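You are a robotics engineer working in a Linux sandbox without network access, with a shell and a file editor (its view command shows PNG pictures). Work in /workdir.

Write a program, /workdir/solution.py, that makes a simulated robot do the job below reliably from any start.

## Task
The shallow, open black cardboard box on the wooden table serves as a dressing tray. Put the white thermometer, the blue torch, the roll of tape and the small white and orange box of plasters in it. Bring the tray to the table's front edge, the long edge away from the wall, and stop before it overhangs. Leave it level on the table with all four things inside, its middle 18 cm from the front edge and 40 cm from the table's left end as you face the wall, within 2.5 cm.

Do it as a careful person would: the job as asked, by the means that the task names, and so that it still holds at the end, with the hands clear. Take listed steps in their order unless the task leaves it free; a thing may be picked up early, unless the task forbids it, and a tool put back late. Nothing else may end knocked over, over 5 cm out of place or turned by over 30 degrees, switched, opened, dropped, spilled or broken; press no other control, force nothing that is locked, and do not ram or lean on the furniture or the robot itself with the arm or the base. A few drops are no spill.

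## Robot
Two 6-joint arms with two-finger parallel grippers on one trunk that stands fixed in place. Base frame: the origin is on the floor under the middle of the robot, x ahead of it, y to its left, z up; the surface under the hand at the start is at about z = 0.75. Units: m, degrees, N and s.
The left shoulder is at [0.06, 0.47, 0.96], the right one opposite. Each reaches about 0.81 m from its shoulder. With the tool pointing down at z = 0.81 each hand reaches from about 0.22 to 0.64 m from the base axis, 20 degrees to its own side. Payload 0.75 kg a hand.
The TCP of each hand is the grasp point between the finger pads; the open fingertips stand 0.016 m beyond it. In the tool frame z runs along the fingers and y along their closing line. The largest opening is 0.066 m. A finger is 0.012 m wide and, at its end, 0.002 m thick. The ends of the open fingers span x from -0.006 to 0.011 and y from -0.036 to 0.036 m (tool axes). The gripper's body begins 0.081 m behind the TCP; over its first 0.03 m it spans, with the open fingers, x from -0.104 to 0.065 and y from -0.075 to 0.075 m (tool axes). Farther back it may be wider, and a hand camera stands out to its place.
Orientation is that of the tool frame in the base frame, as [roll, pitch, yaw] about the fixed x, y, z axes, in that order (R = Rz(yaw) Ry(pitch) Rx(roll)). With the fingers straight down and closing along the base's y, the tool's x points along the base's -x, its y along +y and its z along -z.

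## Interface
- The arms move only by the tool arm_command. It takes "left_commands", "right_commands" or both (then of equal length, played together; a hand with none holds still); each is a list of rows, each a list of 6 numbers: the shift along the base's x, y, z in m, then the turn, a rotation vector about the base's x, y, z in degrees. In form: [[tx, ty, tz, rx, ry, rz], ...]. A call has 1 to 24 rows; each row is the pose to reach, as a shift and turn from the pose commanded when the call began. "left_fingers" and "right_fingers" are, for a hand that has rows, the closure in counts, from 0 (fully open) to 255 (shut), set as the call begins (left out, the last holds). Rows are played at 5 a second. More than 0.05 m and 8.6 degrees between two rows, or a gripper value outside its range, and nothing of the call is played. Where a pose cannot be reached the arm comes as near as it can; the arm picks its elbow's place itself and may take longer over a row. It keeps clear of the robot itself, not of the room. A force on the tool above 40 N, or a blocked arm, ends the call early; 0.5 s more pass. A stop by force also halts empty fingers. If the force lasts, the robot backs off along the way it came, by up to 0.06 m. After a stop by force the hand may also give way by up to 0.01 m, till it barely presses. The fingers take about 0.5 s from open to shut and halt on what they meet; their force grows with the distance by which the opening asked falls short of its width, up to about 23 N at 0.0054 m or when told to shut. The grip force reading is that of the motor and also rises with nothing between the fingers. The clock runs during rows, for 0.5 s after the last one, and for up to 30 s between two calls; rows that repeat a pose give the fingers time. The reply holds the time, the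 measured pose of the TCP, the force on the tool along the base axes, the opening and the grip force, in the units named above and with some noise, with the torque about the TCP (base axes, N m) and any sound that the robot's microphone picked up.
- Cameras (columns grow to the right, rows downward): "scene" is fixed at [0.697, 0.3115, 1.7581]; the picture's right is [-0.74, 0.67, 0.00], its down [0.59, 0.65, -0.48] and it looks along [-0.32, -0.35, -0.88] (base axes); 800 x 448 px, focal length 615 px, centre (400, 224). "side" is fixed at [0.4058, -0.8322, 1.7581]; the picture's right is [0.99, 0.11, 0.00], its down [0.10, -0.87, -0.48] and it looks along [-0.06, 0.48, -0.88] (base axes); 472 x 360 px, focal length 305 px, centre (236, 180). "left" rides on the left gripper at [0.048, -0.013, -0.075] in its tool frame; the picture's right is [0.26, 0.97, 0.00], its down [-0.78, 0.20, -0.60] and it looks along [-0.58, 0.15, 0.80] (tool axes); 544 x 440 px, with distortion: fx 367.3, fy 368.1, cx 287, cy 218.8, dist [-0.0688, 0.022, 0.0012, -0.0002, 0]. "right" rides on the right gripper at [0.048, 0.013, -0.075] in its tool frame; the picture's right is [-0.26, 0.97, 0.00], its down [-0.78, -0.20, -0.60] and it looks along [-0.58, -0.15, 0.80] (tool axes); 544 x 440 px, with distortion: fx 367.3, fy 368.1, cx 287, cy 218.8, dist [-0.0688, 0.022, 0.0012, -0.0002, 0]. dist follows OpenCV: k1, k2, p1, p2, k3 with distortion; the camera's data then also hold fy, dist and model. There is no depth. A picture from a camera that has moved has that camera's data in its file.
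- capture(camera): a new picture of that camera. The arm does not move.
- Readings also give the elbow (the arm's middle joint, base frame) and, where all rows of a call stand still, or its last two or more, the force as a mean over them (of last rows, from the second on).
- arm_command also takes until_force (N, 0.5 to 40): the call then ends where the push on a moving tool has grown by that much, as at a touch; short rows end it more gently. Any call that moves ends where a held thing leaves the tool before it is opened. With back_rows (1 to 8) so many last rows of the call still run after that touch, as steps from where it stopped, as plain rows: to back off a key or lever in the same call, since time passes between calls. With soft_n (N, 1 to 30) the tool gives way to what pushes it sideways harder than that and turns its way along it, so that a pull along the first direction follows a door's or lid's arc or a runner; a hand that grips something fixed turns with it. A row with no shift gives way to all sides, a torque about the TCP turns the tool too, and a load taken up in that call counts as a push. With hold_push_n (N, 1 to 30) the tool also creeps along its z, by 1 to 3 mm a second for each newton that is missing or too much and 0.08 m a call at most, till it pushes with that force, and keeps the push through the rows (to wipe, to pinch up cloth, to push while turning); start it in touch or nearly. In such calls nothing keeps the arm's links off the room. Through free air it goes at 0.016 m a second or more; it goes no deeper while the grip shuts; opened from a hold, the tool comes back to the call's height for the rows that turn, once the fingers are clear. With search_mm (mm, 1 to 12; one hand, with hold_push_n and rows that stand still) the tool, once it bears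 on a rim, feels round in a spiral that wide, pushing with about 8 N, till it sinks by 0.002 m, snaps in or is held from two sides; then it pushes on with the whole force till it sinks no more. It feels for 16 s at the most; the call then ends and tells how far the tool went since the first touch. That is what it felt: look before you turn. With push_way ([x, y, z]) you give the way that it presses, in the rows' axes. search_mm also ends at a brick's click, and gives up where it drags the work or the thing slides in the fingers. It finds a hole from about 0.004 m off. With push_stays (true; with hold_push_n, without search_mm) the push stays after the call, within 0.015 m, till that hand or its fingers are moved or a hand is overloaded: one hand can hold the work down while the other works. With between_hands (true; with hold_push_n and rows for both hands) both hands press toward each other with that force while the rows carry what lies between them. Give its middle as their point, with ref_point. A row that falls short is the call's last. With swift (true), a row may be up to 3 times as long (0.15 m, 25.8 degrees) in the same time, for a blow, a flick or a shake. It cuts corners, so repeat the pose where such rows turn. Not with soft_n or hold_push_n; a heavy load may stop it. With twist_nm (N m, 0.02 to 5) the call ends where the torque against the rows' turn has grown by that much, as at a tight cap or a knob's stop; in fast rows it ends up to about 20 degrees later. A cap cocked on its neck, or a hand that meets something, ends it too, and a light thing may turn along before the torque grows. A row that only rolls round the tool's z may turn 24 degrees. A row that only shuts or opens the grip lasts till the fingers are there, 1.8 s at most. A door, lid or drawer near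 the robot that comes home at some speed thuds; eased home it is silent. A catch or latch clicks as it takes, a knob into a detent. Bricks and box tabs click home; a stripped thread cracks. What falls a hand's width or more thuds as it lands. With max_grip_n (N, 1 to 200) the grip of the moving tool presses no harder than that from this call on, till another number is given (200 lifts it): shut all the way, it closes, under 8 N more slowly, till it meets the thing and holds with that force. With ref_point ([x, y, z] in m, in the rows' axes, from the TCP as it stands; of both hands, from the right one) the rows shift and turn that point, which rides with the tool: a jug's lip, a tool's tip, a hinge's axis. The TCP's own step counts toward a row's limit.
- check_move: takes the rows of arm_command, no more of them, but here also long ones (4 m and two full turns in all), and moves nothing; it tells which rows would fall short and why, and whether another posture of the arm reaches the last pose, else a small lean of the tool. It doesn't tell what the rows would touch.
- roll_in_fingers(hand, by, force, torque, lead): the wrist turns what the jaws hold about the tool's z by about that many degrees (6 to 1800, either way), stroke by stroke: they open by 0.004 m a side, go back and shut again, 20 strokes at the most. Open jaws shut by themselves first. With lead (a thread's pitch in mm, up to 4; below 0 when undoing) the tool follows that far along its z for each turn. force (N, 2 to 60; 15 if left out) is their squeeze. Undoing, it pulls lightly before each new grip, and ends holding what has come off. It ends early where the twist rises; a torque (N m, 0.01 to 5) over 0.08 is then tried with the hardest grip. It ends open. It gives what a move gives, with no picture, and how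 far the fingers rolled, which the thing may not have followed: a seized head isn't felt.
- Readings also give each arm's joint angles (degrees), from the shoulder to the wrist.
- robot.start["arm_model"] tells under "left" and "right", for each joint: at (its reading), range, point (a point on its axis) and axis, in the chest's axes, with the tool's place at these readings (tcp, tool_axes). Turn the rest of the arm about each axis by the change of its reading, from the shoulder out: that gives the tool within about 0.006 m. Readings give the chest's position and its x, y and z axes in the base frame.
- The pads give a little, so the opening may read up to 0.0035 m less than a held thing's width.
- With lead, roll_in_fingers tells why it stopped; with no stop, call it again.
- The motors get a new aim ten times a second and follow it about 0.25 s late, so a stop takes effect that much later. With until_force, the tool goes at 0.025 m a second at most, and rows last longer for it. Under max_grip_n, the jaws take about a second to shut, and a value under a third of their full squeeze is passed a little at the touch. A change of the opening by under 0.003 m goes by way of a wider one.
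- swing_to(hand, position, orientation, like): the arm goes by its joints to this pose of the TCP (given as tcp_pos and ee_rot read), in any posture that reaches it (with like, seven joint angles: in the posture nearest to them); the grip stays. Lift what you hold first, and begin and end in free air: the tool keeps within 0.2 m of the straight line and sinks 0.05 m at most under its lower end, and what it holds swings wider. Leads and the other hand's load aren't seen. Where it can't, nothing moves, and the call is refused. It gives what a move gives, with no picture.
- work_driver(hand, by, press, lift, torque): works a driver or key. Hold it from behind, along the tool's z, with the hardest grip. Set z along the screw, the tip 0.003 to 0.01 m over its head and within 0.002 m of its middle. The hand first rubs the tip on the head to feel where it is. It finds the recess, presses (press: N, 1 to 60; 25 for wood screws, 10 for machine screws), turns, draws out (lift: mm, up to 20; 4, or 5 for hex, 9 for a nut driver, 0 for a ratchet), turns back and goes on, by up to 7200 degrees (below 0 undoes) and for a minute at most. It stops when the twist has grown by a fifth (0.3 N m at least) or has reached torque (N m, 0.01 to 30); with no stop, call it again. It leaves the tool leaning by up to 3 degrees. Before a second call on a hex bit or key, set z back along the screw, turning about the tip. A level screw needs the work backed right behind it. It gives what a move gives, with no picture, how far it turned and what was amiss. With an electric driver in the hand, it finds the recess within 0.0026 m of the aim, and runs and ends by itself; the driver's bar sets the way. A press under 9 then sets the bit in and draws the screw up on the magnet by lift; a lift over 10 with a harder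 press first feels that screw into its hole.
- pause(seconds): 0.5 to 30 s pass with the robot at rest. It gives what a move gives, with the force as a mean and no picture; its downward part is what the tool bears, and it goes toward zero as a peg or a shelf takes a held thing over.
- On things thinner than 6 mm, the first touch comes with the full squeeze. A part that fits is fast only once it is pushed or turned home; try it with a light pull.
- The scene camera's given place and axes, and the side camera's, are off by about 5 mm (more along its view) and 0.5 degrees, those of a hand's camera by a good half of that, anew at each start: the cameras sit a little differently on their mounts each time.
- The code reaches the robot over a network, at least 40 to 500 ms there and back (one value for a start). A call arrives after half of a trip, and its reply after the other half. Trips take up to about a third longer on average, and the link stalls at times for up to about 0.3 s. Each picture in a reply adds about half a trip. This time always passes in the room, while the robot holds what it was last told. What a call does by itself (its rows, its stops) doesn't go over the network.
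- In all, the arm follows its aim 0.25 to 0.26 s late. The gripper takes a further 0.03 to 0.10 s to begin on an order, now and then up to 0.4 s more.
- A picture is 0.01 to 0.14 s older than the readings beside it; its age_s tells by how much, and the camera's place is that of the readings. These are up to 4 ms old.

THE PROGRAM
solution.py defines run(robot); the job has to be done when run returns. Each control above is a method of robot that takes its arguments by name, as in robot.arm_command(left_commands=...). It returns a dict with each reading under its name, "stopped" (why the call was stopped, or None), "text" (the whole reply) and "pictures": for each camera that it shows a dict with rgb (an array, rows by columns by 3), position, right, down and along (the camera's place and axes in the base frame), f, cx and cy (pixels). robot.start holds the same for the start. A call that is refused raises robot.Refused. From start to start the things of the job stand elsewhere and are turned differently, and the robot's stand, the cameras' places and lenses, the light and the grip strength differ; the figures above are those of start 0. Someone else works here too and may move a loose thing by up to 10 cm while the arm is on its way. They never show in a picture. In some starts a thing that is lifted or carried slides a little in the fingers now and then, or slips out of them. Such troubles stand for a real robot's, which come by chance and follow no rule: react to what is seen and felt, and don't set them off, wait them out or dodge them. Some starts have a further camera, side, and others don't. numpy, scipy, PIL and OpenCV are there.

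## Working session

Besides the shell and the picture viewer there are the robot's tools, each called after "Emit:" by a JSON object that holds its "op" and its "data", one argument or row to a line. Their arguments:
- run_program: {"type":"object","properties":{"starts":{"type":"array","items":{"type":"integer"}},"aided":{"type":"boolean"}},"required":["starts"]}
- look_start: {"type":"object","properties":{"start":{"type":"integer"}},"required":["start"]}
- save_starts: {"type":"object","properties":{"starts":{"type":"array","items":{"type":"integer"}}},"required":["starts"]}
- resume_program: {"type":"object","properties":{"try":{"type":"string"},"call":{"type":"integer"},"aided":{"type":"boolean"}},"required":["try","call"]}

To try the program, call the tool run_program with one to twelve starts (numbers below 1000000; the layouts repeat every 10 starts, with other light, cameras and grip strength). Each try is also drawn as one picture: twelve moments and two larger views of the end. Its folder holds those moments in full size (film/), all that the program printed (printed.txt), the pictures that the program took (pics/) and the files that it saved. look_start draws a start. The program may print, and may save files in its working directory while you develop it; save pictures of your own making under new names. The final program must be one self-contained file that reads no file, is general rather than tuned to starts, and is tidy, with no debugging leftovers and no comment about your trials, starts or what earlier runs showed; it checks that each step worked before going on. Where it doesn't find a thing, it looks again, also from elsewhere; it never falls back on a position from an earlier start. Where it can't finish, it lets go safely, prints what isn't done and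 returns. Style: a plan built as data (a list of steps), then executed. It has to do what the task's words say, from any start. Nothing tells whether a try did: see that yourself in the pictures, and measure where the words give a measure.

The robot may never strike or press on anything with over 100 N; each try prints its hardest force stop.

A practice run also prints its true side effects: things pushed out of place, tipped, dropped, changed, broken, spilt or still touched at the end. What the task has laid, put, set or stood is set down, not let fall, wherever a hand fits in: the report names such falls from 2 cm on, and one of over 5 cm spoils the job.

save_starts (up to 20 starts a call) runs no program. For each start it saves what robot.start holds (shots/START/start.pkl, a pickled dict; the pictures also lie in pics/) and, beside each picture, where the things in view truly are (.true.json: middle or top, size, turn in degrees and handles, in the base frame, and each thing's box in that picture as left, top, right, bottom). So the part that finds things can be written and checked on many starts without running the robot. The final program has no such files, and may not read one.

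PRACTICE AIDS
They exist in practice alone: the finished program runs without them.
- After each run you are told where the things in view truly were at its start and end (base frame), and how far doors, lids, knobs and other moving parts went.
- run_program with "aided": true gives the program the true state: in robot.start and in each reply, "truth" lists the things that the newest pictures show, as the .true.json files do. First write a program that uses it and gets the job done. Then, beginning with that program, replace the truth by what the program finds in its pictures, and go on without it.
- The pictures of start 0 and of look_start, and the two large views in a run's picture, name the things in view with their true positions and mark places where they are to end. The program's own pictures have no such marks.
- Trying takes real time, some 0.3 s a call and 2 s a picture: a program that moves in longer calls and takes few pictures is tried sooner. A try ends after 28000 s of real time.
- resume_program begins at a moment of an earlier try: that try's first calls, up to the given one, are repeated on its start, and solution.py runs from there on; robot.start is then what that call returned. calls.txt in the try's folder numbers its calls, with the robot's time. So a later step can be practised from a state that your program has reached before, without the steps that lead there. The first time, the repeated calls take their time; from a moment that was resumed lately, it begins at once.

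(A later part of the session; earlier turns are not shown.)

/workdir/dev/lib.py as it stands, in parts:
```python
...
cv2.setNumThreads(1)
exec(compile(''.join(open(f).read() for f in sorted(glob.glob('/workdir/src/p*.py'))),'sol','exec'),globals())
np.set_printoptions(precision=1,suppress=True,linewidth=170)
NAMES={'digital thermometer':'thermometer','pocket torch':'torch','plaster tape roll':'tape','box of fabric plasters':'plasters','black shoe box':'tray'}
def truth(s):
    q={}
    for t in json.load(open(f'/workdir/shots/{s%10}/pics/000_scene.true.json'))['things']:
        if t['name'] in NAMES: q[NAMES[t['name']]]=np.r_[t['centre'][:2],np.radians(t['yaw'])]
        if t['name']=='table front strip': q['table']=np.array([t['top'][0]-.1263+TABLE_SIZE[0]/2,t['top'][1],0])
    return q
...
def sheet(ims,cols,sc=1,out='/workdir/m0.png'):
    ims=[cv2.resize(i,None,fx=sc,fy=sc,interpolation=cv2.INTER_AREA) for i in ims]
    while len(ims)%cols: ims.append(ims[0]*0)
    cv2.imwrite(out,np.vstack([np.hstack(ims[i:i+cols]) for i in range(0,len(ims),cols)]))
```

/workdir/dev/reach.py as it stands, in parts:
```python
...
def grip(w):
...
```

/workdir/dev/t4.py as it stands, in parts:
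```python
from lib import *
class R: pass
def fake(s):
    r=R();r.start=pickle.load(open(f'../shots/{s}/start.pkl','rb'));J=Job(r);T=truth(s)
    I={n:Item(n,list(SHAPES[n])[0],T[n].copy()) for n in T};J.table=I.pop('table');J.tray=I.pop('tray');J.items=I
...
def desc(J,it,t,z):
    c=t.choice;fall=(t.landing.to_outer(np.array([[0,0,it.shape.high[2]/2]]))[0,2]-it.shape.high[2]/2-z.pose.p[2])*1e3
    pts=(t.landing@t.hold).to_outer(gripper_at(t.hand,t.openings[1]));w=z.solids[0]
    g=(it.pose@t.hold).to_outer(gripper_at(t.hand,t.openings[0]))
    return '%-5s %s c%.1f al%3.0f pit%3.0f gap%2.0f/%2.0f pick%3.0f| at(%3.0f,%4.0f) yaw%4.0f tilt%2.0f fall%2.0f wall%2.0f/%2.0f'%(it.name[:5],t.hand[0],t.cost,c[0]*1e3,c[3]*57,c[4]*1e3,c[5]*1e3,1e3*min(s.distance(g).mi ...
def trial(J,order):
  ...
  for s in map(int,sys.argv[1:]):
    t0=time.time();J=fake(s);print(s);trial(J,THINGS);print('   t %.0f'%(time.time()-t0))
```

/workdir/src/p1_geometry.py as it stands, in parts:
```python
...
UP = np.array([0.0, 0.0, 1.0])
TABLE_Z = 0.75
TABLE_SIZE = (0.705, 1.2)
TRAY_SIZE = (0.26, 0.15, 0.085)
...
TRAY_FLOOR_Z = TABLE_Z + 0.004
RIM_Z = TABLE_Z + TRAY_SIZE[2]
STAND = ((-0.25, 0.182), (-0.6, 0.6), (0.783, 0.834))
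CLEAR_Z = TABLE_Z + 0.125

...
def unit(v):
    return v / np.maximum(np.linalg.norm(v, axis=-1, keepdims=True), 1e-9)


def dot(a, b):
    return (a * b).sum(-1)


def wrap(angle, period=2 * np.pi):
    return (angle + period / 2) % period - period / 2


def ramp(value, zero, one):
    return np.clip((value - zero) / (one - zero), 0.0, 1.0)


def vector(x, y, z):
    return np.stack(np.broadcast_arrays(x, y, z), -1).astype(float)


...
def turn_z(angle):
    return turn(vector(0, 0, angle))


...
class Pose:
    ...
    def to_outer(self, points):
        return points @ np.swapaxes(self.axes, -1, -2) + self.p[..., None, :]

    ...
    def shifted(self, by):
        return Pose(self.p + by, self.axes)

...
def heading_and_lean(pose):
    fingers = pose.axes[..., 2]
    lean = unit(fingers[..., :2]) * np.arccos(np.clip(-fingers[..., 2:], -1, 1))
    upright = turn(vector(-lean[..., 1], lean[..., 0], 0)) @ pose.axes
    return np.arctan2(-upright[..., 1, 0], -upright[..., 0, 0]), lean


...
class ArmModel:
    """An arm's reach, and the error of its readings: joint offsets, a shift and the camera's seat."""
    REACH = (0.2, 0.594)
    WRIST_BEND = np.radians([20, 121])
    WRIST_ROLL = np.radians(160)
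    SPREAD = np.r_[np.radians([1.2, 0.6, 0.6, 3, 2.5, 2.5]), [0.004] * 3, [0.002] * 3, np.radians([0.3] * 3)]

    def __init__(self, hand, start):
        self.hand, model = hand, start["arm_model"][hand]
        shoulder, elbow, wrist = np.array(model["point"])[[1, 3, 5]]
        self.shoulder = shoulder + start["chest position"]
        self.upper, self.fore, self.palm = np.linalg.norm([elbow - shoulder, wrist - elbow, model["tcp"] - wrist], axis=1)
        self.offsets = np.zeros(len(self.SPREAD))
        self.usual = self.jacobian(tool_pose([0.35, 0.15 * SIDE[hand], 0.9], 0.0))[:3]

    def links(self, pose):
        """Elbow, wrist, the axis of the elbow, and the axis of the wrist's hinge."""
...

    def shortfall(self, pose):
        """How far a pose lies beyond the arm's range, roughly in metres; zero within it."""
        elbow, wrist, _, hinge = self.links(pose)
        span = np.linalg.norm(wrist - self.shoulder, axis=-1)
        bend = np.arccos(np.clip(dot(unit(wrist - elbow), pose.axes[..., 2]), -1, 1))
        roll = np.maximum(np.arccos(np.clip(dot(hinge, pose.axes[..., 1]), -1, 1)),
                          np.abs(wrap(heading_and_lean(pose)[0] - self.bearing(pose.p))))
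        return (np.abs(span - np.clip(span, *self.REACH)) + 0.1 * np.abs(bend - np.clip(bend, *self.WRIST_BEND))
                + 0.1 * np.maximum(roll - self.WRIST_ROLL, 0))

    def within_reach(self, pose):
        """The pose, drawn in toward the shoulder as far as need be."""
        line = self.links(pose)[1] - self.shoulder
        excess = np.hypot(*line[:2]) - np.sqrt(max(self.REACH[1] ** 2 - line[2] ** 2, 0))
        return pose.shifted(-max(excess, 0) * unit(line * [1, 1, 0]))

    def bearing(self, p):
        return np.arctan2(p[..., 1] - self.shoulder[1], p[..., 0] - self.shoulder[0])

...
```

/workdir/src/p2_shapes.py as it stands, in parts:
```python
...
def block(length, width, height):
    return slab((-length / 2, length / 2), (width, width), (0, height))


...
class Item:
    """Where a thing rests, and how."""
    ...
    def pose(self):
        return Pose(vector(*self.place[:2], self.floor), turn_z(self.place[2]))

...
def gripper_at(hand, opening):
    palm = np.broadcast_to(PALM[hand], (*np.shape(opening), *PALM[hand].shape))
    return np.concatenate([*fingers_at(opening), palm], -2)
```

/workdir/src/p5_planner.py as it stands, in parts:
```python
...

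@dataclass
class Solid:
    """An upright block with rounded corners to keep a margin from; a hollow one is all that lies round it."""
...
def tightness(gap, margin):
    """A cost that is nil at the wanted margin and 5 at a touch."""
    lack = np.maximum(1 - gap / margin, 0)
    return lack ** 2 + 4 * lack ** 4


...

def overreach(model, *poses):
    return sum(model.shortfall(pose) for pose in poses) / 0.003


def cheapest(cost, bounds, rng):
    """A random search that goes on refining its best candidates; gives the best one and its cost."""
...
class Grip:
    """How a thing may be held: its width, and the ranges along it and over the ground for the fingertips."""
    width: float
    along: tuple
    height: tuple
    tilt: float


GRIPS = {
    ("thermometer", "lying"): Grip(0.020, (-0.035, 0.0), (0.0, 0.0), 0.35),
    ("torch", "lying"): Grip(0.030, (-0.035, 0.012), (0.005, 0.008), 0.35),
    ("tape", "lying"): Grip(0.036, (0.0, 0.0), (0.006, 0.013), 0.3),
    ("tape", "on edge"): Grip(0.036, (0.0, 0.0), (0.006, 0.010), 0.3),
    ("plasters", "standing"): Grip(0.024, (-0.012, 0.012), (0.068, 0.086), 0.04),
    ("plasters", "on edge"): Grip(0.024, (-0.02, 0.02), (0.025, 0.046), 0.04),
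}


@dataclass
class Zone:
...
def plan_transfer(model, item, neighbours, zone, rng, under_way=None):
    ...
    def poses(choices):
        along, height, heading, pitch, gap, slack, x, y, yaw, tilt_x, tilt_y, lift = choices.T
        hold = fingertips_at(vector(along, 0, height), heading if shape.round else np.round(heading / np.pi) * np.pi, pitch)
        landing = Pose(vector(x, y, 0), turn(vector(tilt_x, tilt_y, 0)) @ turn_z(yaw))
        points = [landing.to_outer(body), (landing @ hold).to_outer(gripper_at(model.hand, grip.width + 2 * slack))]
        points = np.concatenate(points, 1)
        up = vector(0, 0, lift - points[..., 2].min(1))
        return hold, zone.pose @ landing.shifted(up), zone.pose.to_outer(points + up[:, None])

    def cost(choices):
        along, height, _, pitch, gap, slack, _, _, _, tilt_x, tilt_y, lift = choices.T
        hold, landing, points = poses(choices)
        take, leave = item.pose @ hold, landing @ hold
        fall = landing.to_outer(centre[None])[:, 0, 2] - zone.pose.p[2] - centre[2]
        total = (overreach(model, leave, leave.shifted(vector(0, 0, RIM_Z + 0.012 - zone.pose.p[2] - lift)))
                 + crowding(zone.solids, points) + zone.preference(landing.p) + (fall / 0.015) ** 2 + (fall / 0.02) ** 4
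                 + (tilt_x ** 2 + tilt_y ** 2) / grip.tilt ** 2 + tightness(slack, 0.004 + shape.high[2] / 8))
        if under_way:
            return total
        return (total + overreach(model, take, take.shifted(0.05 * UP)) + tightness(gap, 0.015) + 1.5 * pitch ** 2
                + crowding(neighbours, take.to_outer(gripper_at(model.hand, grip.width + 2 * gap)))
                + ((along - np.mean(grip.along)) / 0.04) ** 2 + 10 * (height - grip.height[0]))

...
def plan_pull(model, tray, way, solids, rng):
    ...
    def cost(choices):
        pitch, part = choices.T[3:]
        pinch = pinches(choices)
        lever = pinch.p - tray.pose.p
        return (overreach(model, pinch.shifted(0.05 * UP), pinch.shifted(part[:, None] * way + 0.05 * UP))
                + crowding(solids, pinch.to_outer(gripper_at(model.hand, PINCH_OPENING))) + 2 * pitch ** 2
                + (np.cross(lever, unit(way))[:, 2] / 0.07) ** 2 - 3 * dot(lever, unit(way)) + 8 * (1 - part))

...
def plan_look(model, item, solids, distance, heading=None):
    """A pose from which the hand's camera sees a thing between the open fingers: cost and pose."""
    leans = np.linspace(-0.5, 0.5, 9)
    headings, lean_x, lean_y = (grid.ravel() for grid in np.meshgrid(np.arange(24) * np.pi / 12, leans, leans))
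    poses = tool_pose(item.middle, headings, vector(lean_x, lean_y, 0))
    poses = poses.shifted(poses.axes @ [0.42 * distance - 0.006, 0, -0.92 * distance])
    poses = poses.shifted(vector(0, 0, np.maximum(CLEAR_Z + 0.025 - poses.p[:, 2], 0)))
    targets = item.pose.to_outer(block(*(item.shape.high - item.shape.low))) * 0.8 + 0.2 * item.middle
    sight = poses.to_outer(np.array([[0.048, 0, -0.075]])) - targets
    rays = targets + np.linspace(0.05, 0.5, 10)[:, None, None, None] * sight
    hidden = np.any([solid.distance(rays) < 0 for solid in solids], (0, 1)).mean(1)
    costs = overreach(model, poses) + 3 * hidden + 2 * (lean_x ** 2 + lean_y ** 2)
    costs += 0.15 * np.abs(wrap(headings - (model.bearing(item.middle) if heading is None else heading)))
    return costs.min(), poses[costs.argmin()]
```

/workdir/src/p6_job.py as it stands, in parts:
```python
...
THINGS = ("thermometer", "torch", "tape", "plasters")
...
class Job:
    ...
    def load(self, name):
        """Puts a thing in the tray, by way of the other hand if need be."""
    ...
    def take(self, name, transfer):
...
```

View /workdir/m0.png

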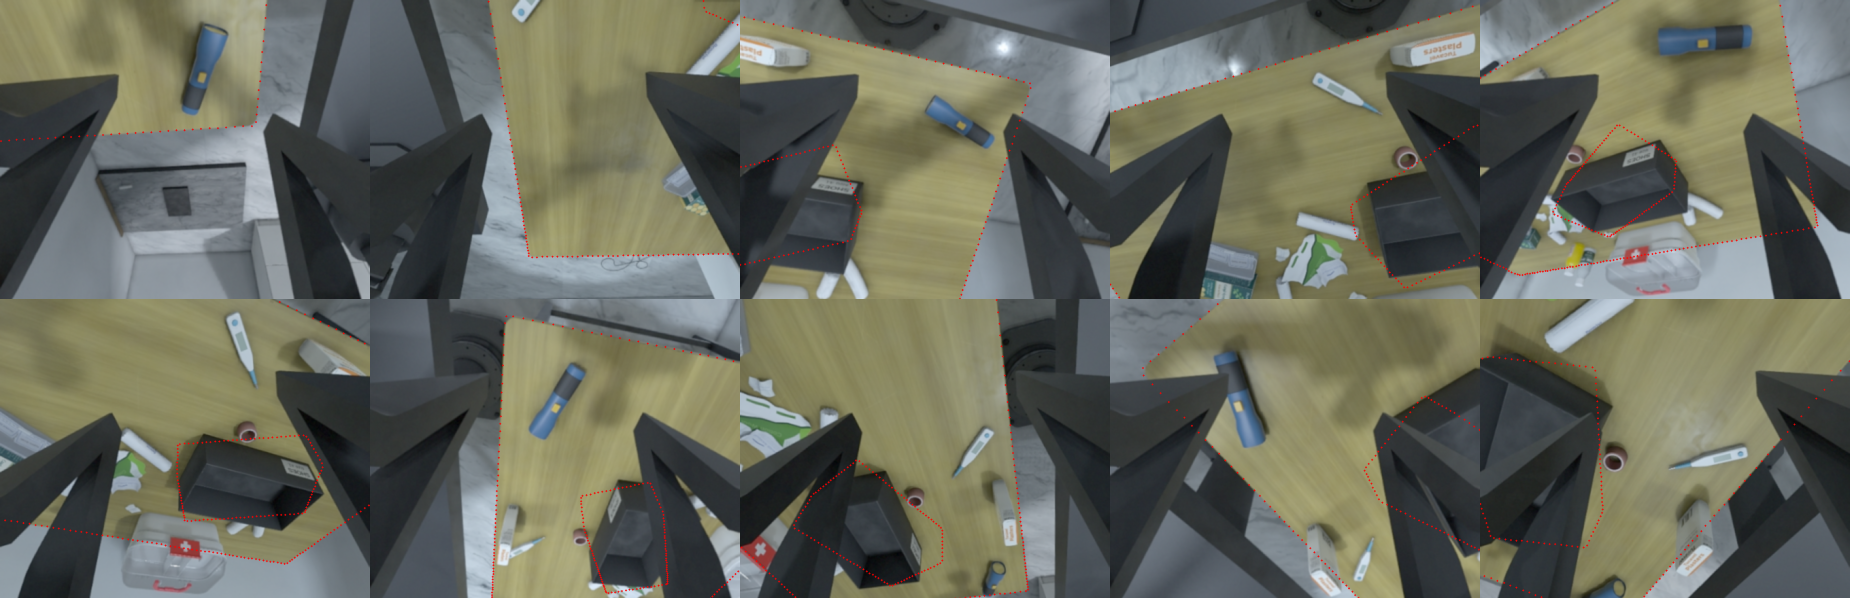

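```bash
cd /workdir/dev; cat > q.py <<'E'
from lib import *
im=np.full((2*330,5*380,3),255,np.uint8)
for s in range(10):
    o=np.array([s%5*380+170,s//5*330+330]);P=lambda p:(o+np.c_[-p[:,1],-p[:,0]]*320).astype(np.int32)
    T=truth(s);J=json.load(open(f'/workdir/shots/{s}/pics/000_scene.true.json'))['things']
    cv2.polylines(im,[P(Item('table','level',T['table']).pose.to_outer(block(*TABLE_SIZE,0))[[0,2,6,4]])],True,(0,120,160),1)
    for t in J:
        if 'centre' not in t or 'size' not in t: continue
        c=np.array(t['centre']);q=(block(*t['size'])[[0,2,6,4]]@turn_z(np.radians(t.get('yaw',0))).T+c)
        if c[2]<.74 or c[2]>.95: continue
        cv2.polylines(im,[P(q)],True,(0,0,255) if t['name'] in NAMES else (0,0,0),1)
        if s==2: print(t['name'],np.array(t['size'])*1e3)
    g=T['table'][:2]+[.18-TABLE_SIZE[0]/2,.2];cv2.polylines(im,[P(block(.15,.26,0)[[0,2,6,4]]+[*g,0])],True,(0,180,0),1)
    for y in(.47,-.47): cv2.circle(im,tuple(P(np.array([[.06,y]]))[0].tolist()),int(.56*320),(255,200,200),1)
cv2.imwrite('../m0.png',im)
E
python3 q.py
```

```text
digital thermometer [129.  20.  11.]
pocket torch [130.  36.  36.]
plaster tape roll [36. 36. 25.]
box of fabric plasters [ 72.  26. 105.]
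black shoe box [260. 150.  85.]
```

View /workdir/m0.png

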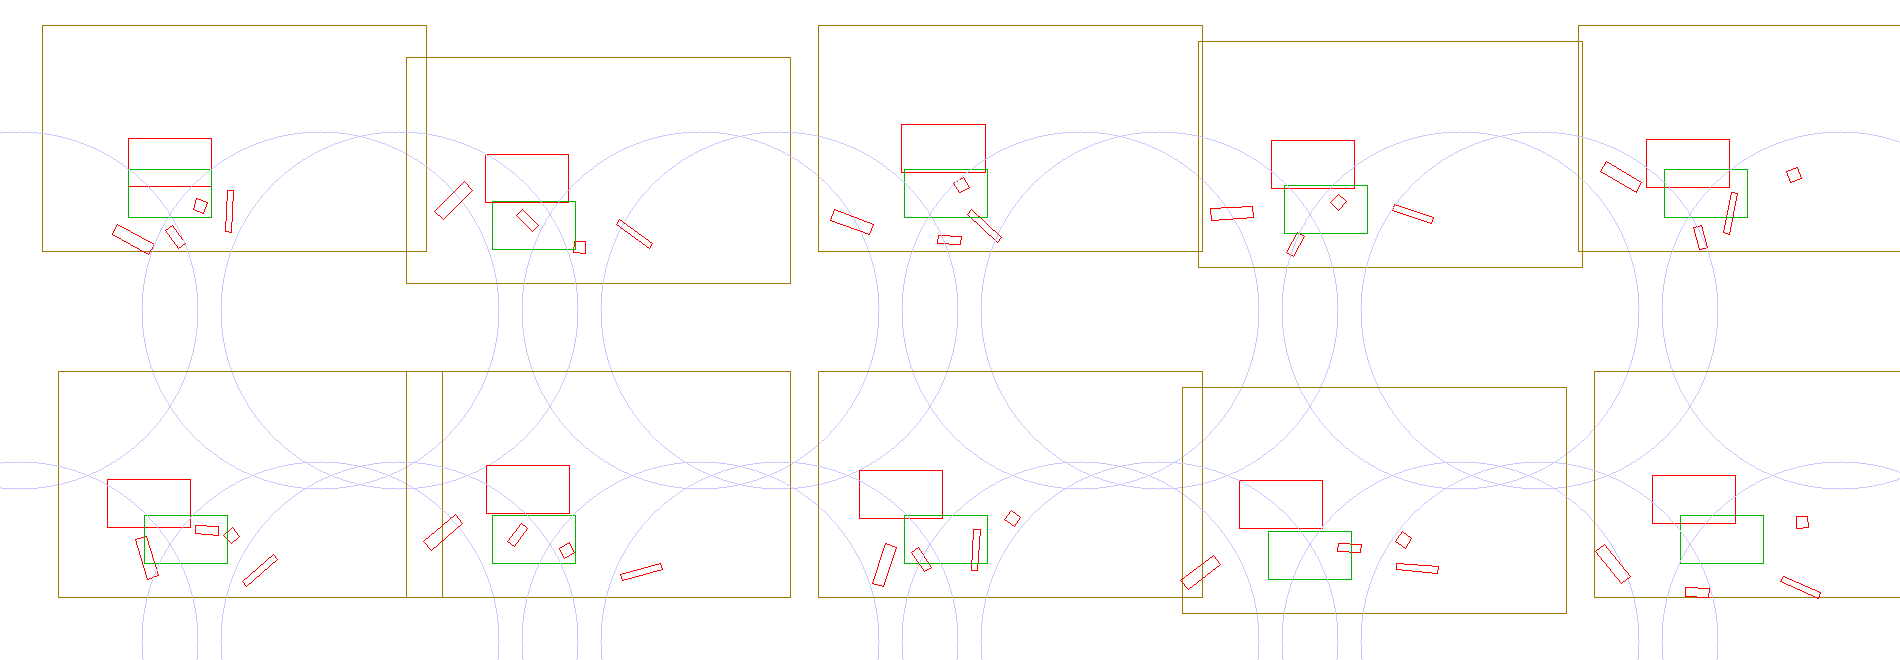

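```bash
cd /workdir/dev; cat > q.py <<'E'
from lib import *
ims=[]
for s in range(10):
    p=pickle.load(open(f'../shots/{s}/start.pkl','rb'))['pictures']['scene']
    g=vector(np.arange(.75,.1,-.002)[:,None],np.arange(.5,-.6,-.002),.76)
    l=(g-p['position'])@np.stack([p['right'],p['down'],p['along']],1);u=l[...,:2]/l[...,2:]*p['f']+[p['cx'],p['cy']]
    ims.append(cv2.remap(p['rgb'][:,:,::-1].copy(),u.astype(np.float32),None,cv2.INTER_LINEAR))
sheet(ims,4,.85)
E
python3 q.py
```

```text
(no output)
```

View /workdir/m0.png

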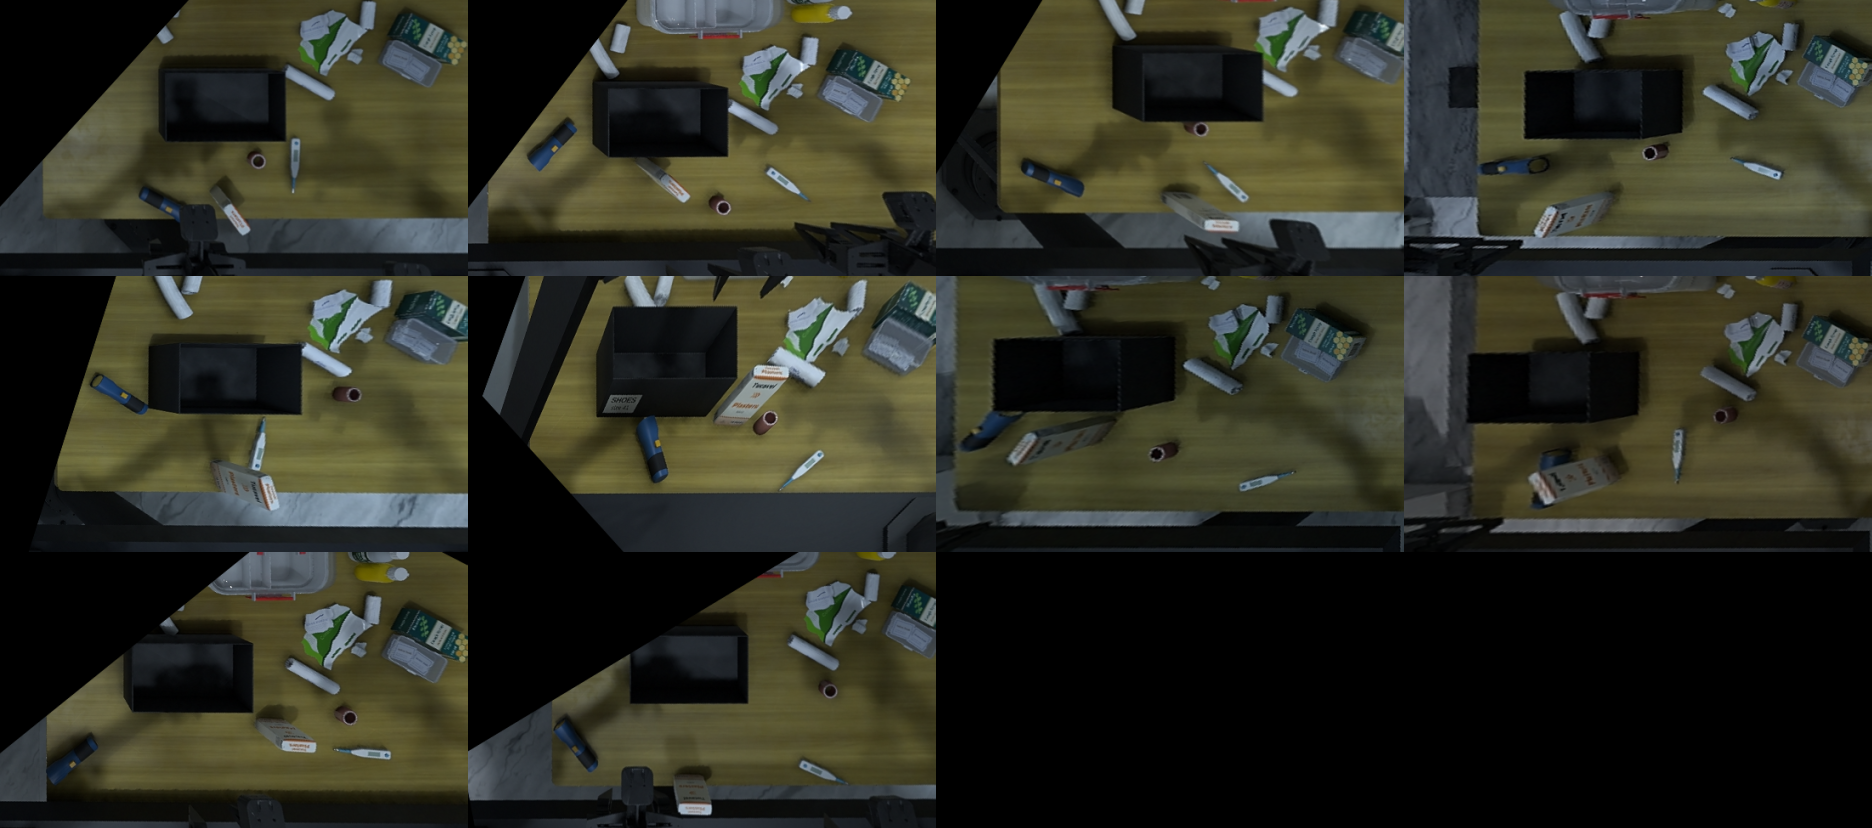

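```bash
cd /workdir; cp -r src src_v1; python3 - <<'E'
import re
def sub(f,a,b):
    s=open(f).read();assert s.count(a)==1,(f,a,s.count(a));open(f,'w').write(s.replace(a,b))
f='src/p1_geometry.py'
sub(f,'TABLE_SIZE = (0.705, 1.2)','TABLE_SIZE = (0.7, 1.2)')
sub(f,'CLEAR_Z = TABLE_Z + 0.125','CLEAR_Z = TABLE_Z + 0.13')
sub(f,'''    """An arm's reach, and the error of its readings: joint offsets, a shift and the camera's seat."""
    REACH = (0.2, 0.594)
''','''    """An arm's reach, and the error of its readings: joint offsets, a shift and the camera's seat.

    The reach ends well short of a straight elbow, where the joints' friction would read as a large force."""
    REACH = (0.2, 0.562)
    EASY_REACH = 0.52
''')
sub(f,'''    def shortfall(self, pose):
        """How far a pose lies beyond the arm's range, roughly in metres; zero within it."""
        elbow, wrist, _, hinge = self.links(pose)
        span = np.linalg.norm(wrist - self.shoulder, axis=-1)
''','''    def stretch(self, pose):
        """The line from the shoulder to the wrist that a true pose calls for."""
        return self.links(pose)[1] - self.shoulder - self.offsets[6:9] + self.usual @ self.offsets[:6]

    def strain(self, pose):
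        """A cost that is small within the arm's range and rises by one for every 3 mm beyond it."""
        elbow, wrist, _, hinge = self.links(pose)
        span = np.linalg.norm(self.stretch(pose), axis=-1)
''')
sub(f,'''        return (np.abs(span - np.clip(span, *self.REACH)) + 0.1 * np.abs(bend - np.clip(bend, *self.WRIST_BEND))
                + 0.1 * np.maximum(roll - self.WRIST_ROLL, 0))
''','''        beyond = (np.abs(span - np.clip(span, *self.REACH)) + 0.1 * np.abs(bend - np.clip(bend, *self.WRIST_BEND))
                  + 0.1 * np.maximum(roll - self.WRIST_ROLL, 0))
        return beyond / 0.003 + 0.15 * ramp(span, self.EASY_REACH, self.REACH[1]) ** 2
''')
sub(f,'line = self.links(pose)[1] - self.shoulder\n        excess','line = self.stretch(pose)\n        excess')
f='src/p5_planner.py'
sub(f,'''def overreach(model, *poses):
    return sum(model.shortfall(pose) for pose in poses) / 0.003


''','')
sub(f,'''    """How a thing may be held: its width, and the ranges along it and over the ground for the fingertips."""
    width: float
''','''    """How a thing may be held: its width, the squeeze, and where along it and how high the fingertips go."""
    width: float
    force: float
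''')
s=open(f).read()
a=s.index('GRIPS = {');b=s.index('@dataclass\nclass Zone')
s=s[:a]+'''GRIPS = {
    ("thermometer", "lying"): Grip(0.020, 15, (-0.035, 0.0), (0.0, 0.0), 0.35),
    ("torch", "lying"): Grip(0.030, 20, (-0.035, 0.012), (0.007, 0.009), 0.35),
    ("tape", "lying"): Grip(0.036, 15, (0.0, 0.0), (0.007, 0.013), 0.3),
    ("tape", "on edge"): Grip(0.036, 15, (0.0, 0.0), (0.007, 0.010), 0.3),
    ("plasters", "standing"): Grip(0.024, 11, (-0.012, 0.012), (0.068, 0.084), 0.04),
    ("plasters", "on edge"): Grip(0.024, 11, (-0.02, 0.02), (0.025, 0.046), 0.04),
}


'''+s[b:]
open(f,'w').write(s)
sub(f,'''        points = [landing.to_outer(body), (landing @ hold).to_outer(gripper_at(model.hand, grip.width + 2 * slack))]
        points = np.concatenate(points, 1)
        up = vector(0, 0, lift - points[..., 2].min(1))
        return hold, zone.pose @ landing.shifted(up), zone.pose.to_outer(points + up[:, None])
''','''        thing, hand = landing.to_outer(body), (landing @ hold).to_outer(gripper_at(model.hand, grip.width + 2 * slack))
        up = vector(0, 0, lift - np.minimum(thing[..., 2].min(1), hand[..., 2].min(1)))
        room_needed = np.concatenate([thing * [1, 1, 0], hand + up[:, None]], 1)
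        return hold, zone.pose @ landing.shifted(up), zone.pose.to_outer(room_needed)
''')
sub(f,'total = (overreach(model, leave, leave.shifted(vector(0, 0, RIM_Z + 0.012 - zone.pose.p[2] - lift)))','total = (model.strain(leave) + model.strain(leave.shifted(vector(0, 0, RIM_Z + 0.012 - zone.pose.p[2] - lift)))')
sub(f,'return (total + overreach(model, take, take.shifted(0.05 * UP)) + tightness(gap, 0.015) + 1.5 * pitch ** 2','return (total + model.strain(take) + model.strain(take.shifted(0.05 * UP)) + tightness(gap, 0.015) + 1.5 * pitch ** 2')
sub(f,'return (overreach(model, pinch.shifted(0.05 * UP), pinch.shifted(part[:, None] * way + 0.05 * UP))','return (model.strain(pinch.shifted(0.05 * UP)) + model.strain(pinch.shifted(part[:, None] * way + 0.05 * UP))')
sub(f,'costs = overreach(model, poses) +','costs = 2 * model.strain(poses) +')
f='dev/lib.py'
sub(f,"t['top'][0]-.1263+TABLE_SIZE[0]/2","round((t['top'][0]-.1263)/.05)*.05+TABLE_SIZE[0]/2")
E
cd dev; (python3 t4.py 0 1 2 3 4 > /tmp/a & python3 t4.py 5 6 7 8 9 > /tmp/b; wait); cat /tmp/a /tmp/b | cut -c1-130
```

```text
0
   therm r c1.7 al-32 pit 22 gap10/ 5 pick 31| at( -2, -66) yaw-129 tilt 4 fall10 wall 9/10 
   torch l c1.4 al-30 pit 23 gap11/ 8 pick 19| at(  5,  55) yaw 132 tilt 6 fall 6 wall 9/11 
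   tape  r c2.2 al  0 pit-10 gap14/ 5 pick 17| at(-17, -20) yaw  73 tilt16 fall10 wall 9/36 
   plast r c0.6 al -2 pit 28 gap13/14 pick 50| at( 27, -79) yaw  52 tilt 0 fall 0 wall13/13 
   pull right c0.2 [-73.5 -14.6  73.9] [-93.   1.   0.] [-93.   1.   0.] [ 0.  18.3]
   t 11
1
   therm r c0.0 al-19 pit -0 gap15/ 9 pick 53| at(-198, -76) yaw   8 tilt 0 fall 0 wall80/59 RELAY
   therm l c0.1 al-17 pit  2 gap15/ 7 pick 12| at(-11,  66) yaw 135 tilt 2 fall-0 wall14/14 
   torch l c0.6 al-16 pit 16 gap13/ 7 pick 41| at(  2,  -8) yaw 136 tilt 2 fall 2 wall13/13 
   tape  l c0.5 al  0 pit 26 gap15/ 6 pick 16| at( 38,  69) yaw 125 tilt 4 fall 1 wall12/15 
   plast r c0.5 al  1 pit 26 gap14/15 pick 28| at(-18, -77) yaw  53 tilt 0 fall 1 wall13/15 
   pull left c-0.2 [-73.5  -9.4  73.4] [-144.  -23.    0.] [-144.  -23.    0.] [ 0.  -4.1]
   t 16
2
   therm r c3.4 al-33 pit 12 gap14/ 5 pick 32| at(  4, -49) yaw  88 tilt17 fall15 wall 7/14 
   there is no safe way to take the torch to the tray
   tape  r c2.0 al  0 pit 34 gap15/14 pick 23| at( 48, -36) yaw-168 tilt 9 fall 3 wall 7/ 7 
   plast r c0.7 al  2 pit-24 gap14/13 pick 57| at(-31, -78) yaw -97 tilt 0 fall 1 wall12/13 
   there is no safe way to take the torch to the tray
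   there is no safe way to take the torch to the tray
   there is no safe way to take the torch to the tray
   there is no safe way to take the torch to the tray
   there is no safe way to take the torch to the tray
   there is no safe way to take the torch to the tray
   pull right c1.3 [-73.5  14.7  73.7] [-138.   -8.    0.] [-138.   -8.    0.] [ 0.  28.6]
   t 52
3
   therm r c1.0 al-19 pit-14 gap11/ 4 pick 88| at( -4, -52) yaw  87 tilt 7 fall 7 wall10/11 
   torch l c1.9 al -4 pit-18 gap10/ 6 pick105| at( -0,  56) yaw   1 tilt 7 fall 7 wall 7/ 7 
   tape  r c1.2 al  0 pit 26 gap15/ 9 pick 25| at( 42, -36) yaw  59 tilt 5 fall 4 wall 9/13 
   plast l c0.7 al  4 pit-20 gap15/15 pick 48| at(-25, 100) yaw  -7 tilt 0 fall 7 wall10/10 
   pull right c-0.0 [-73.5 -35.   73.8] [-138.  -41.    0.] [-138.  -41.    0.] [ 0. 12.]
   t 10
4
   therm r c1.6 al-23 pit 22 gap14/ 6 pick 21| at(  0, -58) yaw-125 tilt 4 fall11 wall 8/15 
   torch l c1.5 al-15 pit 23 gap12/12 pick 35| at( -0,  42) yaw 150 tilt 5 fall 6 wall 7/ 8 
   tape  r c2.4 al  0 pit-15 gap11/10 pick116| at(-22, -23) yaw 134 tilt15 fall10 wall 9/32 
   plast r c0.6 al  7 pit 26 gap15/13 pick 53| at( 25, -79) yaw-128 tilt 0 fall 2 wall13/13 
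   pull right c-0.1 [-73.5 -63.2  73.7] [-90. -56.   0.] [-90. -56.   0.] [ 0.  10.5]
   t 9
5
   therm r c0.1 al-23 pit  5 gap14/ 5 pick 46| at(-219, -71) yaw 144 tilt 1 fall 1 wall50/86 RELAY
   therm l c0.1 al-21 pit  6 gap14/ 5 pick 11| at(-11,  68) yaw 136 tilt 2 fall 1 wall13/13 
   torch l c0.8 al-18 pit 17 gap14/10 pick 28| at(  1,  -7) yaw 137 tilt 4 fall 2 wall12/13 
   tape  r c0.0 al  0 pit -0 gap15/10 pick 15| at(-219, -71) yaw-131 tilt 0 fall 0 wall85/126 RELAY
   tape  l c0.6 al  0 pit 21 gap12/ 6 pick 50| at( 42,  67) yaw  33 tilt 4 fall 2 wall12/12 
   plast r c0.4 al  0 pit 24 gap14/15 pick 46| at(-25, -80) yaw-135 tilt 0 fall 1 wall13/14 
   pull left c0.3 [-73.5 -43.2  73.9] [-109. -115.    0.] [-109. -115.    0.] [  0.  -20.9]
   t 22
6
   therm r c0.0 al-18 pit  1 gap15/ 5 pick 16| at(-255, -69) yaw   6 tilt 0 fall 0 wall134/116 RELAY
   therm l c0.4 al-22 pit -7 gap15/ 5 pick 15| at( -8,  49) yaw -88 tilt 1 fall 2 wall13/13 
   torch l c2.4 al -9 pit-10 gap12/ 5 pick 36| at( 28,  53) yaw  91 tilt14 fall11 wall 8/ 8 
   tape  l c2.7 al  0 pit-13 gap 8/ 7 pick 12| at(-43,  51) yaw-150 tilt12 fall11 wall 7/ 8 
   plast l c1.0 al -6 pit 28 gap15/14 pick 47| at(-17, -38) yaw -32 tilt 0 fall 0 wall14/19 
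   pull left c0.0 [-73.5  13.9  74.5] [-152.  -19.    0.] [-152.  -19.    0.] [-0.  -9.6]
   t 23
7
   therm r c1.1 al-23 pit  9 gap15/ 5 pick 41| at(-246,-112) yaw 112 tilt 1 fall 0 wall77/143 RELAY
   therm l c1.0 al-35 pit  4 gap11/ 6 pick  8| at( -6,  49) yaw -87 tilt 2 fall 1 wall13/13 
   torch l c2.0 al-11 pit-12 gap11/ 8 pick 13| at(  0, -51) yaw   0 tilt12 fall 3 wall11/ 7 
   tape  r c1.6 al  0 pit  5 gap15/ 8 pick148| at(-246,-123) yaw -69 tilt 3 fall 1 wall91/152 RELAY
   tape  l c0.4 al  0 pit 14 gap15/ 7 pick 12| at( 32,  54) yaw -90 tilt 2 fall 1 wall14/22 
   plast l c0.5 al  0 pit -7 gap13/14 pick 86| at(-37,  81) yaw  93 tilt 0 fall 5 wall10/10 
   pull right c0.0 [-73.5 -97.5  73.9] [-136. -140.    0.] [-136. -140.    0.] [ 0.  18.7]
   t 23
8
   therm r c0.0 al-18 pit -0 gap15/ 8 pick 29| at(-213, -95) yaw 134 tilt 0 fall 0 wall52/87 RELAY
   therm l c0.1 al-19 pit  5 gap15/ 6 pick 17| at(-10,  66) yaw 135 tilt 1 fall 1 wall14/14 
   torch l c0.8 al -9 pit  6 gap15/ 7 pick 23| at( -1,  -5) yaw 135 tilt 4 fall 3 wall12/12 
   tape  r c0.0 al  0 pit  0 gap15/10 pick 43| at(-224, -96) yaw -67 tilt 0 fall 0 wall88/131 RELAY
   tape  l c0.3 al  0 pit -8 gap14/ 6 pick 17| at(  9,  98) yaw  -0 tilt 3 fall 6 wall11/11 
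   plast r c0.6 al  2 pit 28 gap14/15 pick 82| at(-26, -81) yaw  44 tilt 0 fall 1 wall13/13 
   pull left c-0.2 [-73.5 -35.2  73.6] [-155.  -90.    0.] [-155.  -90.    0.] [ 0.  -8.5]
   t 18
9
   therm r c1.4 al-31 pit-20 gap 9/ 5 pick  9| at(-11, -36) yaw  90 tilt 6 fall 6 wall11/27 
   torch l c1.2 al-22 pit 21 gap11/ 7 pick 61| at(  9,  52) yaw 130 tilt 6 fall 6 wall10/11 
   tape  r c0.8 al  0 pit 22 gap13/ 6 pick113| at( 29, -40) yaw -27 tilt 1 fall 3 wall11/25 
   plast r c1.8 al  4 pit-10 gap 7/15 pick  7| at(-49, -81) yaw -91 tilt 0 fall 7 wall10/10 
   pull right c0.4 [-73.5  -2.   73.8] [-121.  -87.    0.] [-121.  -87.    0.] [ 0.  12.7]
   t 8
```

```bash
cd /workdir; cat > dev/ed.py <<'E'
def sub(f,a,b):
    f='/workdir/src/'+f if not f.startswith('/') else f
    s=open(f).read();assert s.count(a)==1,(f,a,s.count(a));open(f,'w').write(s.replace(a,b))
def between(f,a,b,new):
    f='/workdir/src/'+f
    s=open(f).read();assert s.count(a)==1,(a,s.count(a));i=s.index(a);j=s.index(b,i+len(a)) if b else len(s);open(f,'w').write(s[:i]+new+s[j:])
P1,P2,P3,P4,P5,P6,P7='p1_geometry.py p2_shapes.py p3_vision.py p4_arms.py p5_planner.py p6_job.py p7_plan.py'.split()
E
cd dev; python3 - <<'E'
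from ed import *
sub(P1,'CLEAR_Z = TABLE_Z + 0.13\n','CLEAR_Z = TABLE_Z + 0.13\nOVER_RIM = RIM_Z - TRAY_FLOOR_Z + 0.012\n')
sub(P1,'''    The reach ends well short of a straight elbow, where the joints' friction would read as a large force."""
    REACH = (0.2, 0.562)
    EASY_REACH = 0.52
''','''    A long reach is avoided, since with a nearly straight elbow the joints' friction reads as a large force."""
    REACH = (0.2, 0.588)
    EASY_REACH = 0.55
''')
between(P1,'''    def stretch(self, pose):''','    def bearing','''    def stretch(self, pose):
        """The line from the shoulder to the wrist that a true pose calls for."""
        return self.links(pose)[1] - self.shoulder - self.offsets[6:9] + self.usual @ self.offsets[:6]

    def span(self, pose):
        return np.linalg.norm(self.stretch(pose), axis=-1)

    def strain(self, pose):
        """A cost that grows with the reach, and by one for every 3 mm beyond the arm's range."""
        (elbow, wrist, _, hinge), span = self.links(pose), self.span(pose)
        bend = np.arccos(np.clip(dot(unit(wrist - elbow), pose.axes[..., 2]), -1, 1))
        roll = np.maximum(np.arccos(np.clip(dot(hinge, pose.axes[..., 1]), -1, 1)),
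                          np.abs(wrap(heading_and_lean(pose)[0] - self.bearing(pose.p))))
        beyond = (np.abs(span - np.clip(span, *self.REACH)) + 0.1 * np.abs(bend - np.clip(bend, *self.WRIST_BEND))
                  + 0.1 * np.maximum(roll - self.WRIST_ROLL, 0))
        return beyond / 0.003 + 1.5 * np.exp(np.minimum(span - self.REACH[1], 0) / 0.013)

    def above(self, pose, z):
        """The pose lifted to a height, and drawn in so that the arm stretches no farther than to clear the rim."""
        rise = z - pose.p[2]
        reach = np.clip(self.span(pose.shifted(min(rise, OVER_RIM) * UP)), self.EASY_REACH, self.REACH[1])
        line = self.stretch(pose.shifted(rise * UP))
        excess = np.hypot(*line[:2]) - np.sqrt(max(reach ** 2 - line[2] ** 2, 0))
        return pose.shifted(rise * UP - max(excess, 0) * unit(line * [1, 1, 0]))

''')
sub(P5,'model.strain(leave.shifted(vector(0, 0, RIM_Z + 0.012 - zone.pose.p[2] - lift)))','model.strain(leave.shifted(vector(0, 0, OVER_RIM - lift)))')
sub(P5,'model.strain(take.shifted(0.05 * UP))','model.strain(take.shifted(OVER_RIM * UP))')
sub(P5,'costs = 2 * model.strain(poses) +','costs = 4 * model.strain(poses) +')
sub('/workdir/dev/t4.py',"return '%-5s %s c%.1f","m=J.arms.models[t.hand];sp=[m.span(p.shifted(OVER_RIM*UP))*1e3 for p in(it.pose@t.hold,t.landing@t.hold)]\n    return 'span%.0f/%.0f '%tuple(sp)+'%-5s %s c%.1f")
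sub('/workdir/dev/t4.py',"trial(J,THINGS)","trial(J,ORDER)")
sub('/workdir/dev/t4.py',"class R: pass","class R: pass\nimport os\nORDER=[THINGS[int(c)] for c in os.environ.get('O','0123')]")
E
(O=0123 python3 t4.py 0 2 4 6 9 > /tmp/a & O=1023 python3 t4.py 0 2 4 6 9 > /tmp/b; wait); cat /tmp/a /tmp/b | cut -c1-130
```

```text
0
   span467/564 therm r c1.2 al-20 pit -7 gap14/ 7 pick 15| at(  1, -66) yaw  -0 tilt 7 fall 6 wall 7/ 7 
   span404/570 torch l c1.4 al-19 pit 13 gap13/ 8 pick 50| at(  5,  52) yaw -90 tilt 9 fall 6 wall 9/10 
   span541/570 tape  r c2.9 al  0 pit 26 gap12/13 pick 10| at( 44, -26) yaw -50 tilt13 fall12 wall10/10 
   span480/547 plast r c0.7 al -4 pit-17 gap15/15 pick 59| at(-25,-101) yaw   7 tilt 0 fall 7 wall10/11 
   pull right c0.2 [-73.5 -16.   73.9] [-93.   1.   0.] [-93.   1.   0.] [ 0.  20.3]
   t 18
2
   span345/578 therm r c2.3 al-23 pit 13 gap12/ 7 pick 38| at( -0, -54) yaw  89 tilt10 fall10 wall 9/ 9 
   span404/584 torch l c6.4 al-25 pit 34 gap11/ 7 pick 62| at( 10,  48) yaw 131 tilt 8 fall19 wall 5/ 9 
   span523/575 tape  r c2.7 al  0 pit 18 gap 8/ 5 pick 15| at( 41, -42) yaw-101 tilt12 fall 5 wall 8/13 
   span412/557 plast r c0.8 al  7 pit-25 gap14/13 pick 56| at(-33, -79) yaw -93 tilt 0 fall 2 wall12/12 
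   pull right c0.7 [-73.5  15.2  73.8] [-138.   -8.    0.] [-138.   -8.    0.] [ 0. 26.]
   t 19
4
   span490/570 therm r c1.4 al-25 pit 18 gap15/ 8 pick 24| at( -2, -62) yaw-126 tilt 5 fall 8 wall 9/12 
   span501/567 torch l c1.1 al-23 pit 20 gap14/ 7 pick 23| at(  7,  55) yaw 133 tilt 4 fall 4 wall10/11 
   span432/572 tape  r c2.2 al  0 pit-12 gap15/ 8 pick163| at(-27, -29) yaw  49 tilt14 fall 7 wall 9/27 
   span454/550 plast r c0.6 al -0 pit 29 gap14/15 pick 54| at( 26, -78) yaw-130 tilt 0 fall 0 wall14/14 
   pull right c-0.1 [-73.5 -63.9  73.8] [-90. -56.   0.] [-90. -56.   0.] [ 0.  11.2]
   t 8
6
   span308/511 therm r c0.0 al-18 pit  0 gap15/14 pick 16| at(-257, -72) yaw  19 tilt 0 fall 0 wall133/120 RELAY
   span527/555 therm l c0.4 al-23 pit -7 gap14/ 7 pick 15| at( -9,  51) yaw -89 tilt 2 fall 1 wall11/11 
   span352/556 torch l c2.4 al-13 pit -5 gap14/ 7 pick113| at( 30,  52) yaw -88 tilt18 fall13 wall10/10 
   span567/574 tape  l c2.1 al  0 pit-11 gap13/10 pick 45| at(-44,  53) yaw 150 tilt 7 fall 7 wall 8/ 9 
   span427/551 plast l c1.0 al  2 pit 28 gap15/15 pick 40| at(-23, -34) yaw -34 tilt 0 fall 1 wall13/13 
   pull left c0.0 [-73.5  17.3  74.5] [-152.  -19.    0.] [-152.  -19.    0.] [-0.  -9.1]
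   t 13
9
   span320/552 therm r c1.3 al-35 pit-19 gap10/ 7 pick 10| at( -5, -32) yaw  88 tilt 7 fall 4 wall12/31 
   span361/562 torch l c1.5 al -1 pit 18 gap15/ 8 pick 73| at(  0,  53) yaw-180 tilt 7 fall 6 wall 8/ 7 
   span465/561 tape  r c0.8 al  0 pit 22 gap14/ 7 pick110| at( 36, -40) yaw -24 tilt 2 fall 2 wall11/18 
   span472/546 plast l c1.8 al 11 pit 20 gap 7/12 pick  7| at(-26,  91) yaw-180 tilt 0 fall 4 wall11/11 
   pull right c-0.2 [-73.5 -65.3  73.4] [-121.  -87.    0.] [-121.  -87.    0.] [0.  4.7]
   t 7
0
   span464/569 torch l c1.3 al-14 pit 21 gap12/ 7 pick 13| at( 10,  53) yaw 126 tilt 4 fall 6 wall10/11 
   span472/564 therm r c1.2 al-17 pit -9 gap13/ 8 pick 15| at(  0, -65) yaw   0 tilt 5 fall 5 wall 7/ 7 
   span489/570 tape  r c1.8 al  0 pit 17 gap12/ 8 pick 22| at(  7, -27) yaw -72 tilt 9 fall 7 wall 9/47 
   span478/548 plast r c0.7 al -7 pit-17 gap13/15 pick 59| at(-27,-104) yaw  -0 tilt 0 fall 7 wall10/10 
   pull right c0.2 [-73.5 -16.   73.9] [-93.   1.   0.] [-93.   1.   0.] [ 0.  20.3]
   t 11
2
   span355/495 torch l c0.5 al-27 pit 19 gap14/10 pick100| at(-237,  16) yaw -89 tilt 3 fall 2 wall85/142 RELAY
   span572/580 torch r c3.7 al-35 pit  4 gap15/ 8 pick  8| at(  7, -43) yaw  89 tilt12 fall 8 wall 7/17 
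   there is no safe way to take the thermometer to the tray
   span536/581 tape  r c3.5 al  0 pit  7 gap14/ 8 pick 13| at(-36, -45) yaw-146 tilt11 fall12 wall 6/19 
   span495/553 plast l c0.8 al -1 pit 33 gap15/15 pick 54| at(-25,  80) yaw -45 tilt 0 fall 1 wall13/13 
   there is no safe way to take the thermometer to the tray
   there is no safe way to take the thermometer to the tray
   there is no safe way to take the thermometer to the tray
   there is no safe way to take the thermometer to the tray
   there is no safe way to take the thermometer to the tray
   pull right c0.3 [-73.5 -21.8  73.9] [-138.   -8.    0.] [-138.   -8.    0.] [ 0.  20.7]
   t 75
4
   span503/565 torch l c1.2 al -7 pit 19 gap11/ 7 pick 37| at( 12,  44) yaw 126 tilt 5 fall 5 wall10/10 
   span450/569 therm r c1.5 al -9 pit -8 gap14/ 5 pick  9| at(  1, -67) yaw  -0 tilt 7 fall 6 wall 7/ 7 
   span417/569 tape  r c1.8 al  0 pit-16 gap15/14 pick112| at( -7, -27) yaw 145 tilt10 fall 9 wall11/47 
   span472/549 plast r c0.9 al -3 pit-22 gap11/14 pick 67| at(-20,-104) yaw-179 tilt 0 fall 8 wall11/11 
   pull right c-0.0 [-73.5 -46.2  73.8] [-90. -56.   0.] [-90. -56.   0.] [ 0.  13.6]
   t 9
6
   span326/551 torch l c0.4 al-16 pit-12 gap13/ 8 pick 95| at(  5,  48) yaw -88 tilt 4 fall 1 wall13/13 
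   span308/511 therm r c0.0 al-18 pit  0 gap15/11 pick 16| at(-257, -72) yaw  19 tilt 0 fall 0 wall133/120 RELAY
   span539/572 therm l c2.9 al-16 pit 27 gap13/ 9 pick 18| at( 10, -53) yaw 134 tilt11 fall12 wall10/10 
   span567/570 tape  l c2.0 al  0 pit 13 gap15/ 8 pick 67| at(-42,  52) yaw 144 tilt 9 fall 9 wall 9/10 
   span419/557 plast l c1.3 al -0 pit 30 gap14/15 pick 44| at(-26, -60) yaw -45 tilt 0 fall 2 wall13/13 
   pull left c-0.0 [-73.5  -0.4  73.8] [-152.  -19.    0.] [-152.  -19.    0.] [  0.  -11.5]
   t 19
9
   span345/567 torch l c1.1 al-15 pit-10 gap12/11 pick 17| at( 12,  48) yaw -84 tilt 8 fall 5 wall10/11 
   span320/557 therm r c1.5 al-33 pit-20 gap 9/ 4 pick 10| at(-15, -29) yaw  99 tilt 7 fall 4 wall10/33 
   span365/558 tape  r c1.1 al  0 pit 24 gap15/ 5 pick106| at( 27, -61) yaw-138 tilt 2 fall 6 wall10/26 
   span473/548 plast l c1.6 al  7 pit 20 gap 7/15 pick  7| at(-30,  79) yaw  96 tilt 0 fall 2 wall12/12 
   pull right c-0.2 [-73.5 -65.4  73.4] [-121.  -87.    0.] [-121.  -87.    0.] [0.  4.7]
   t 9
```

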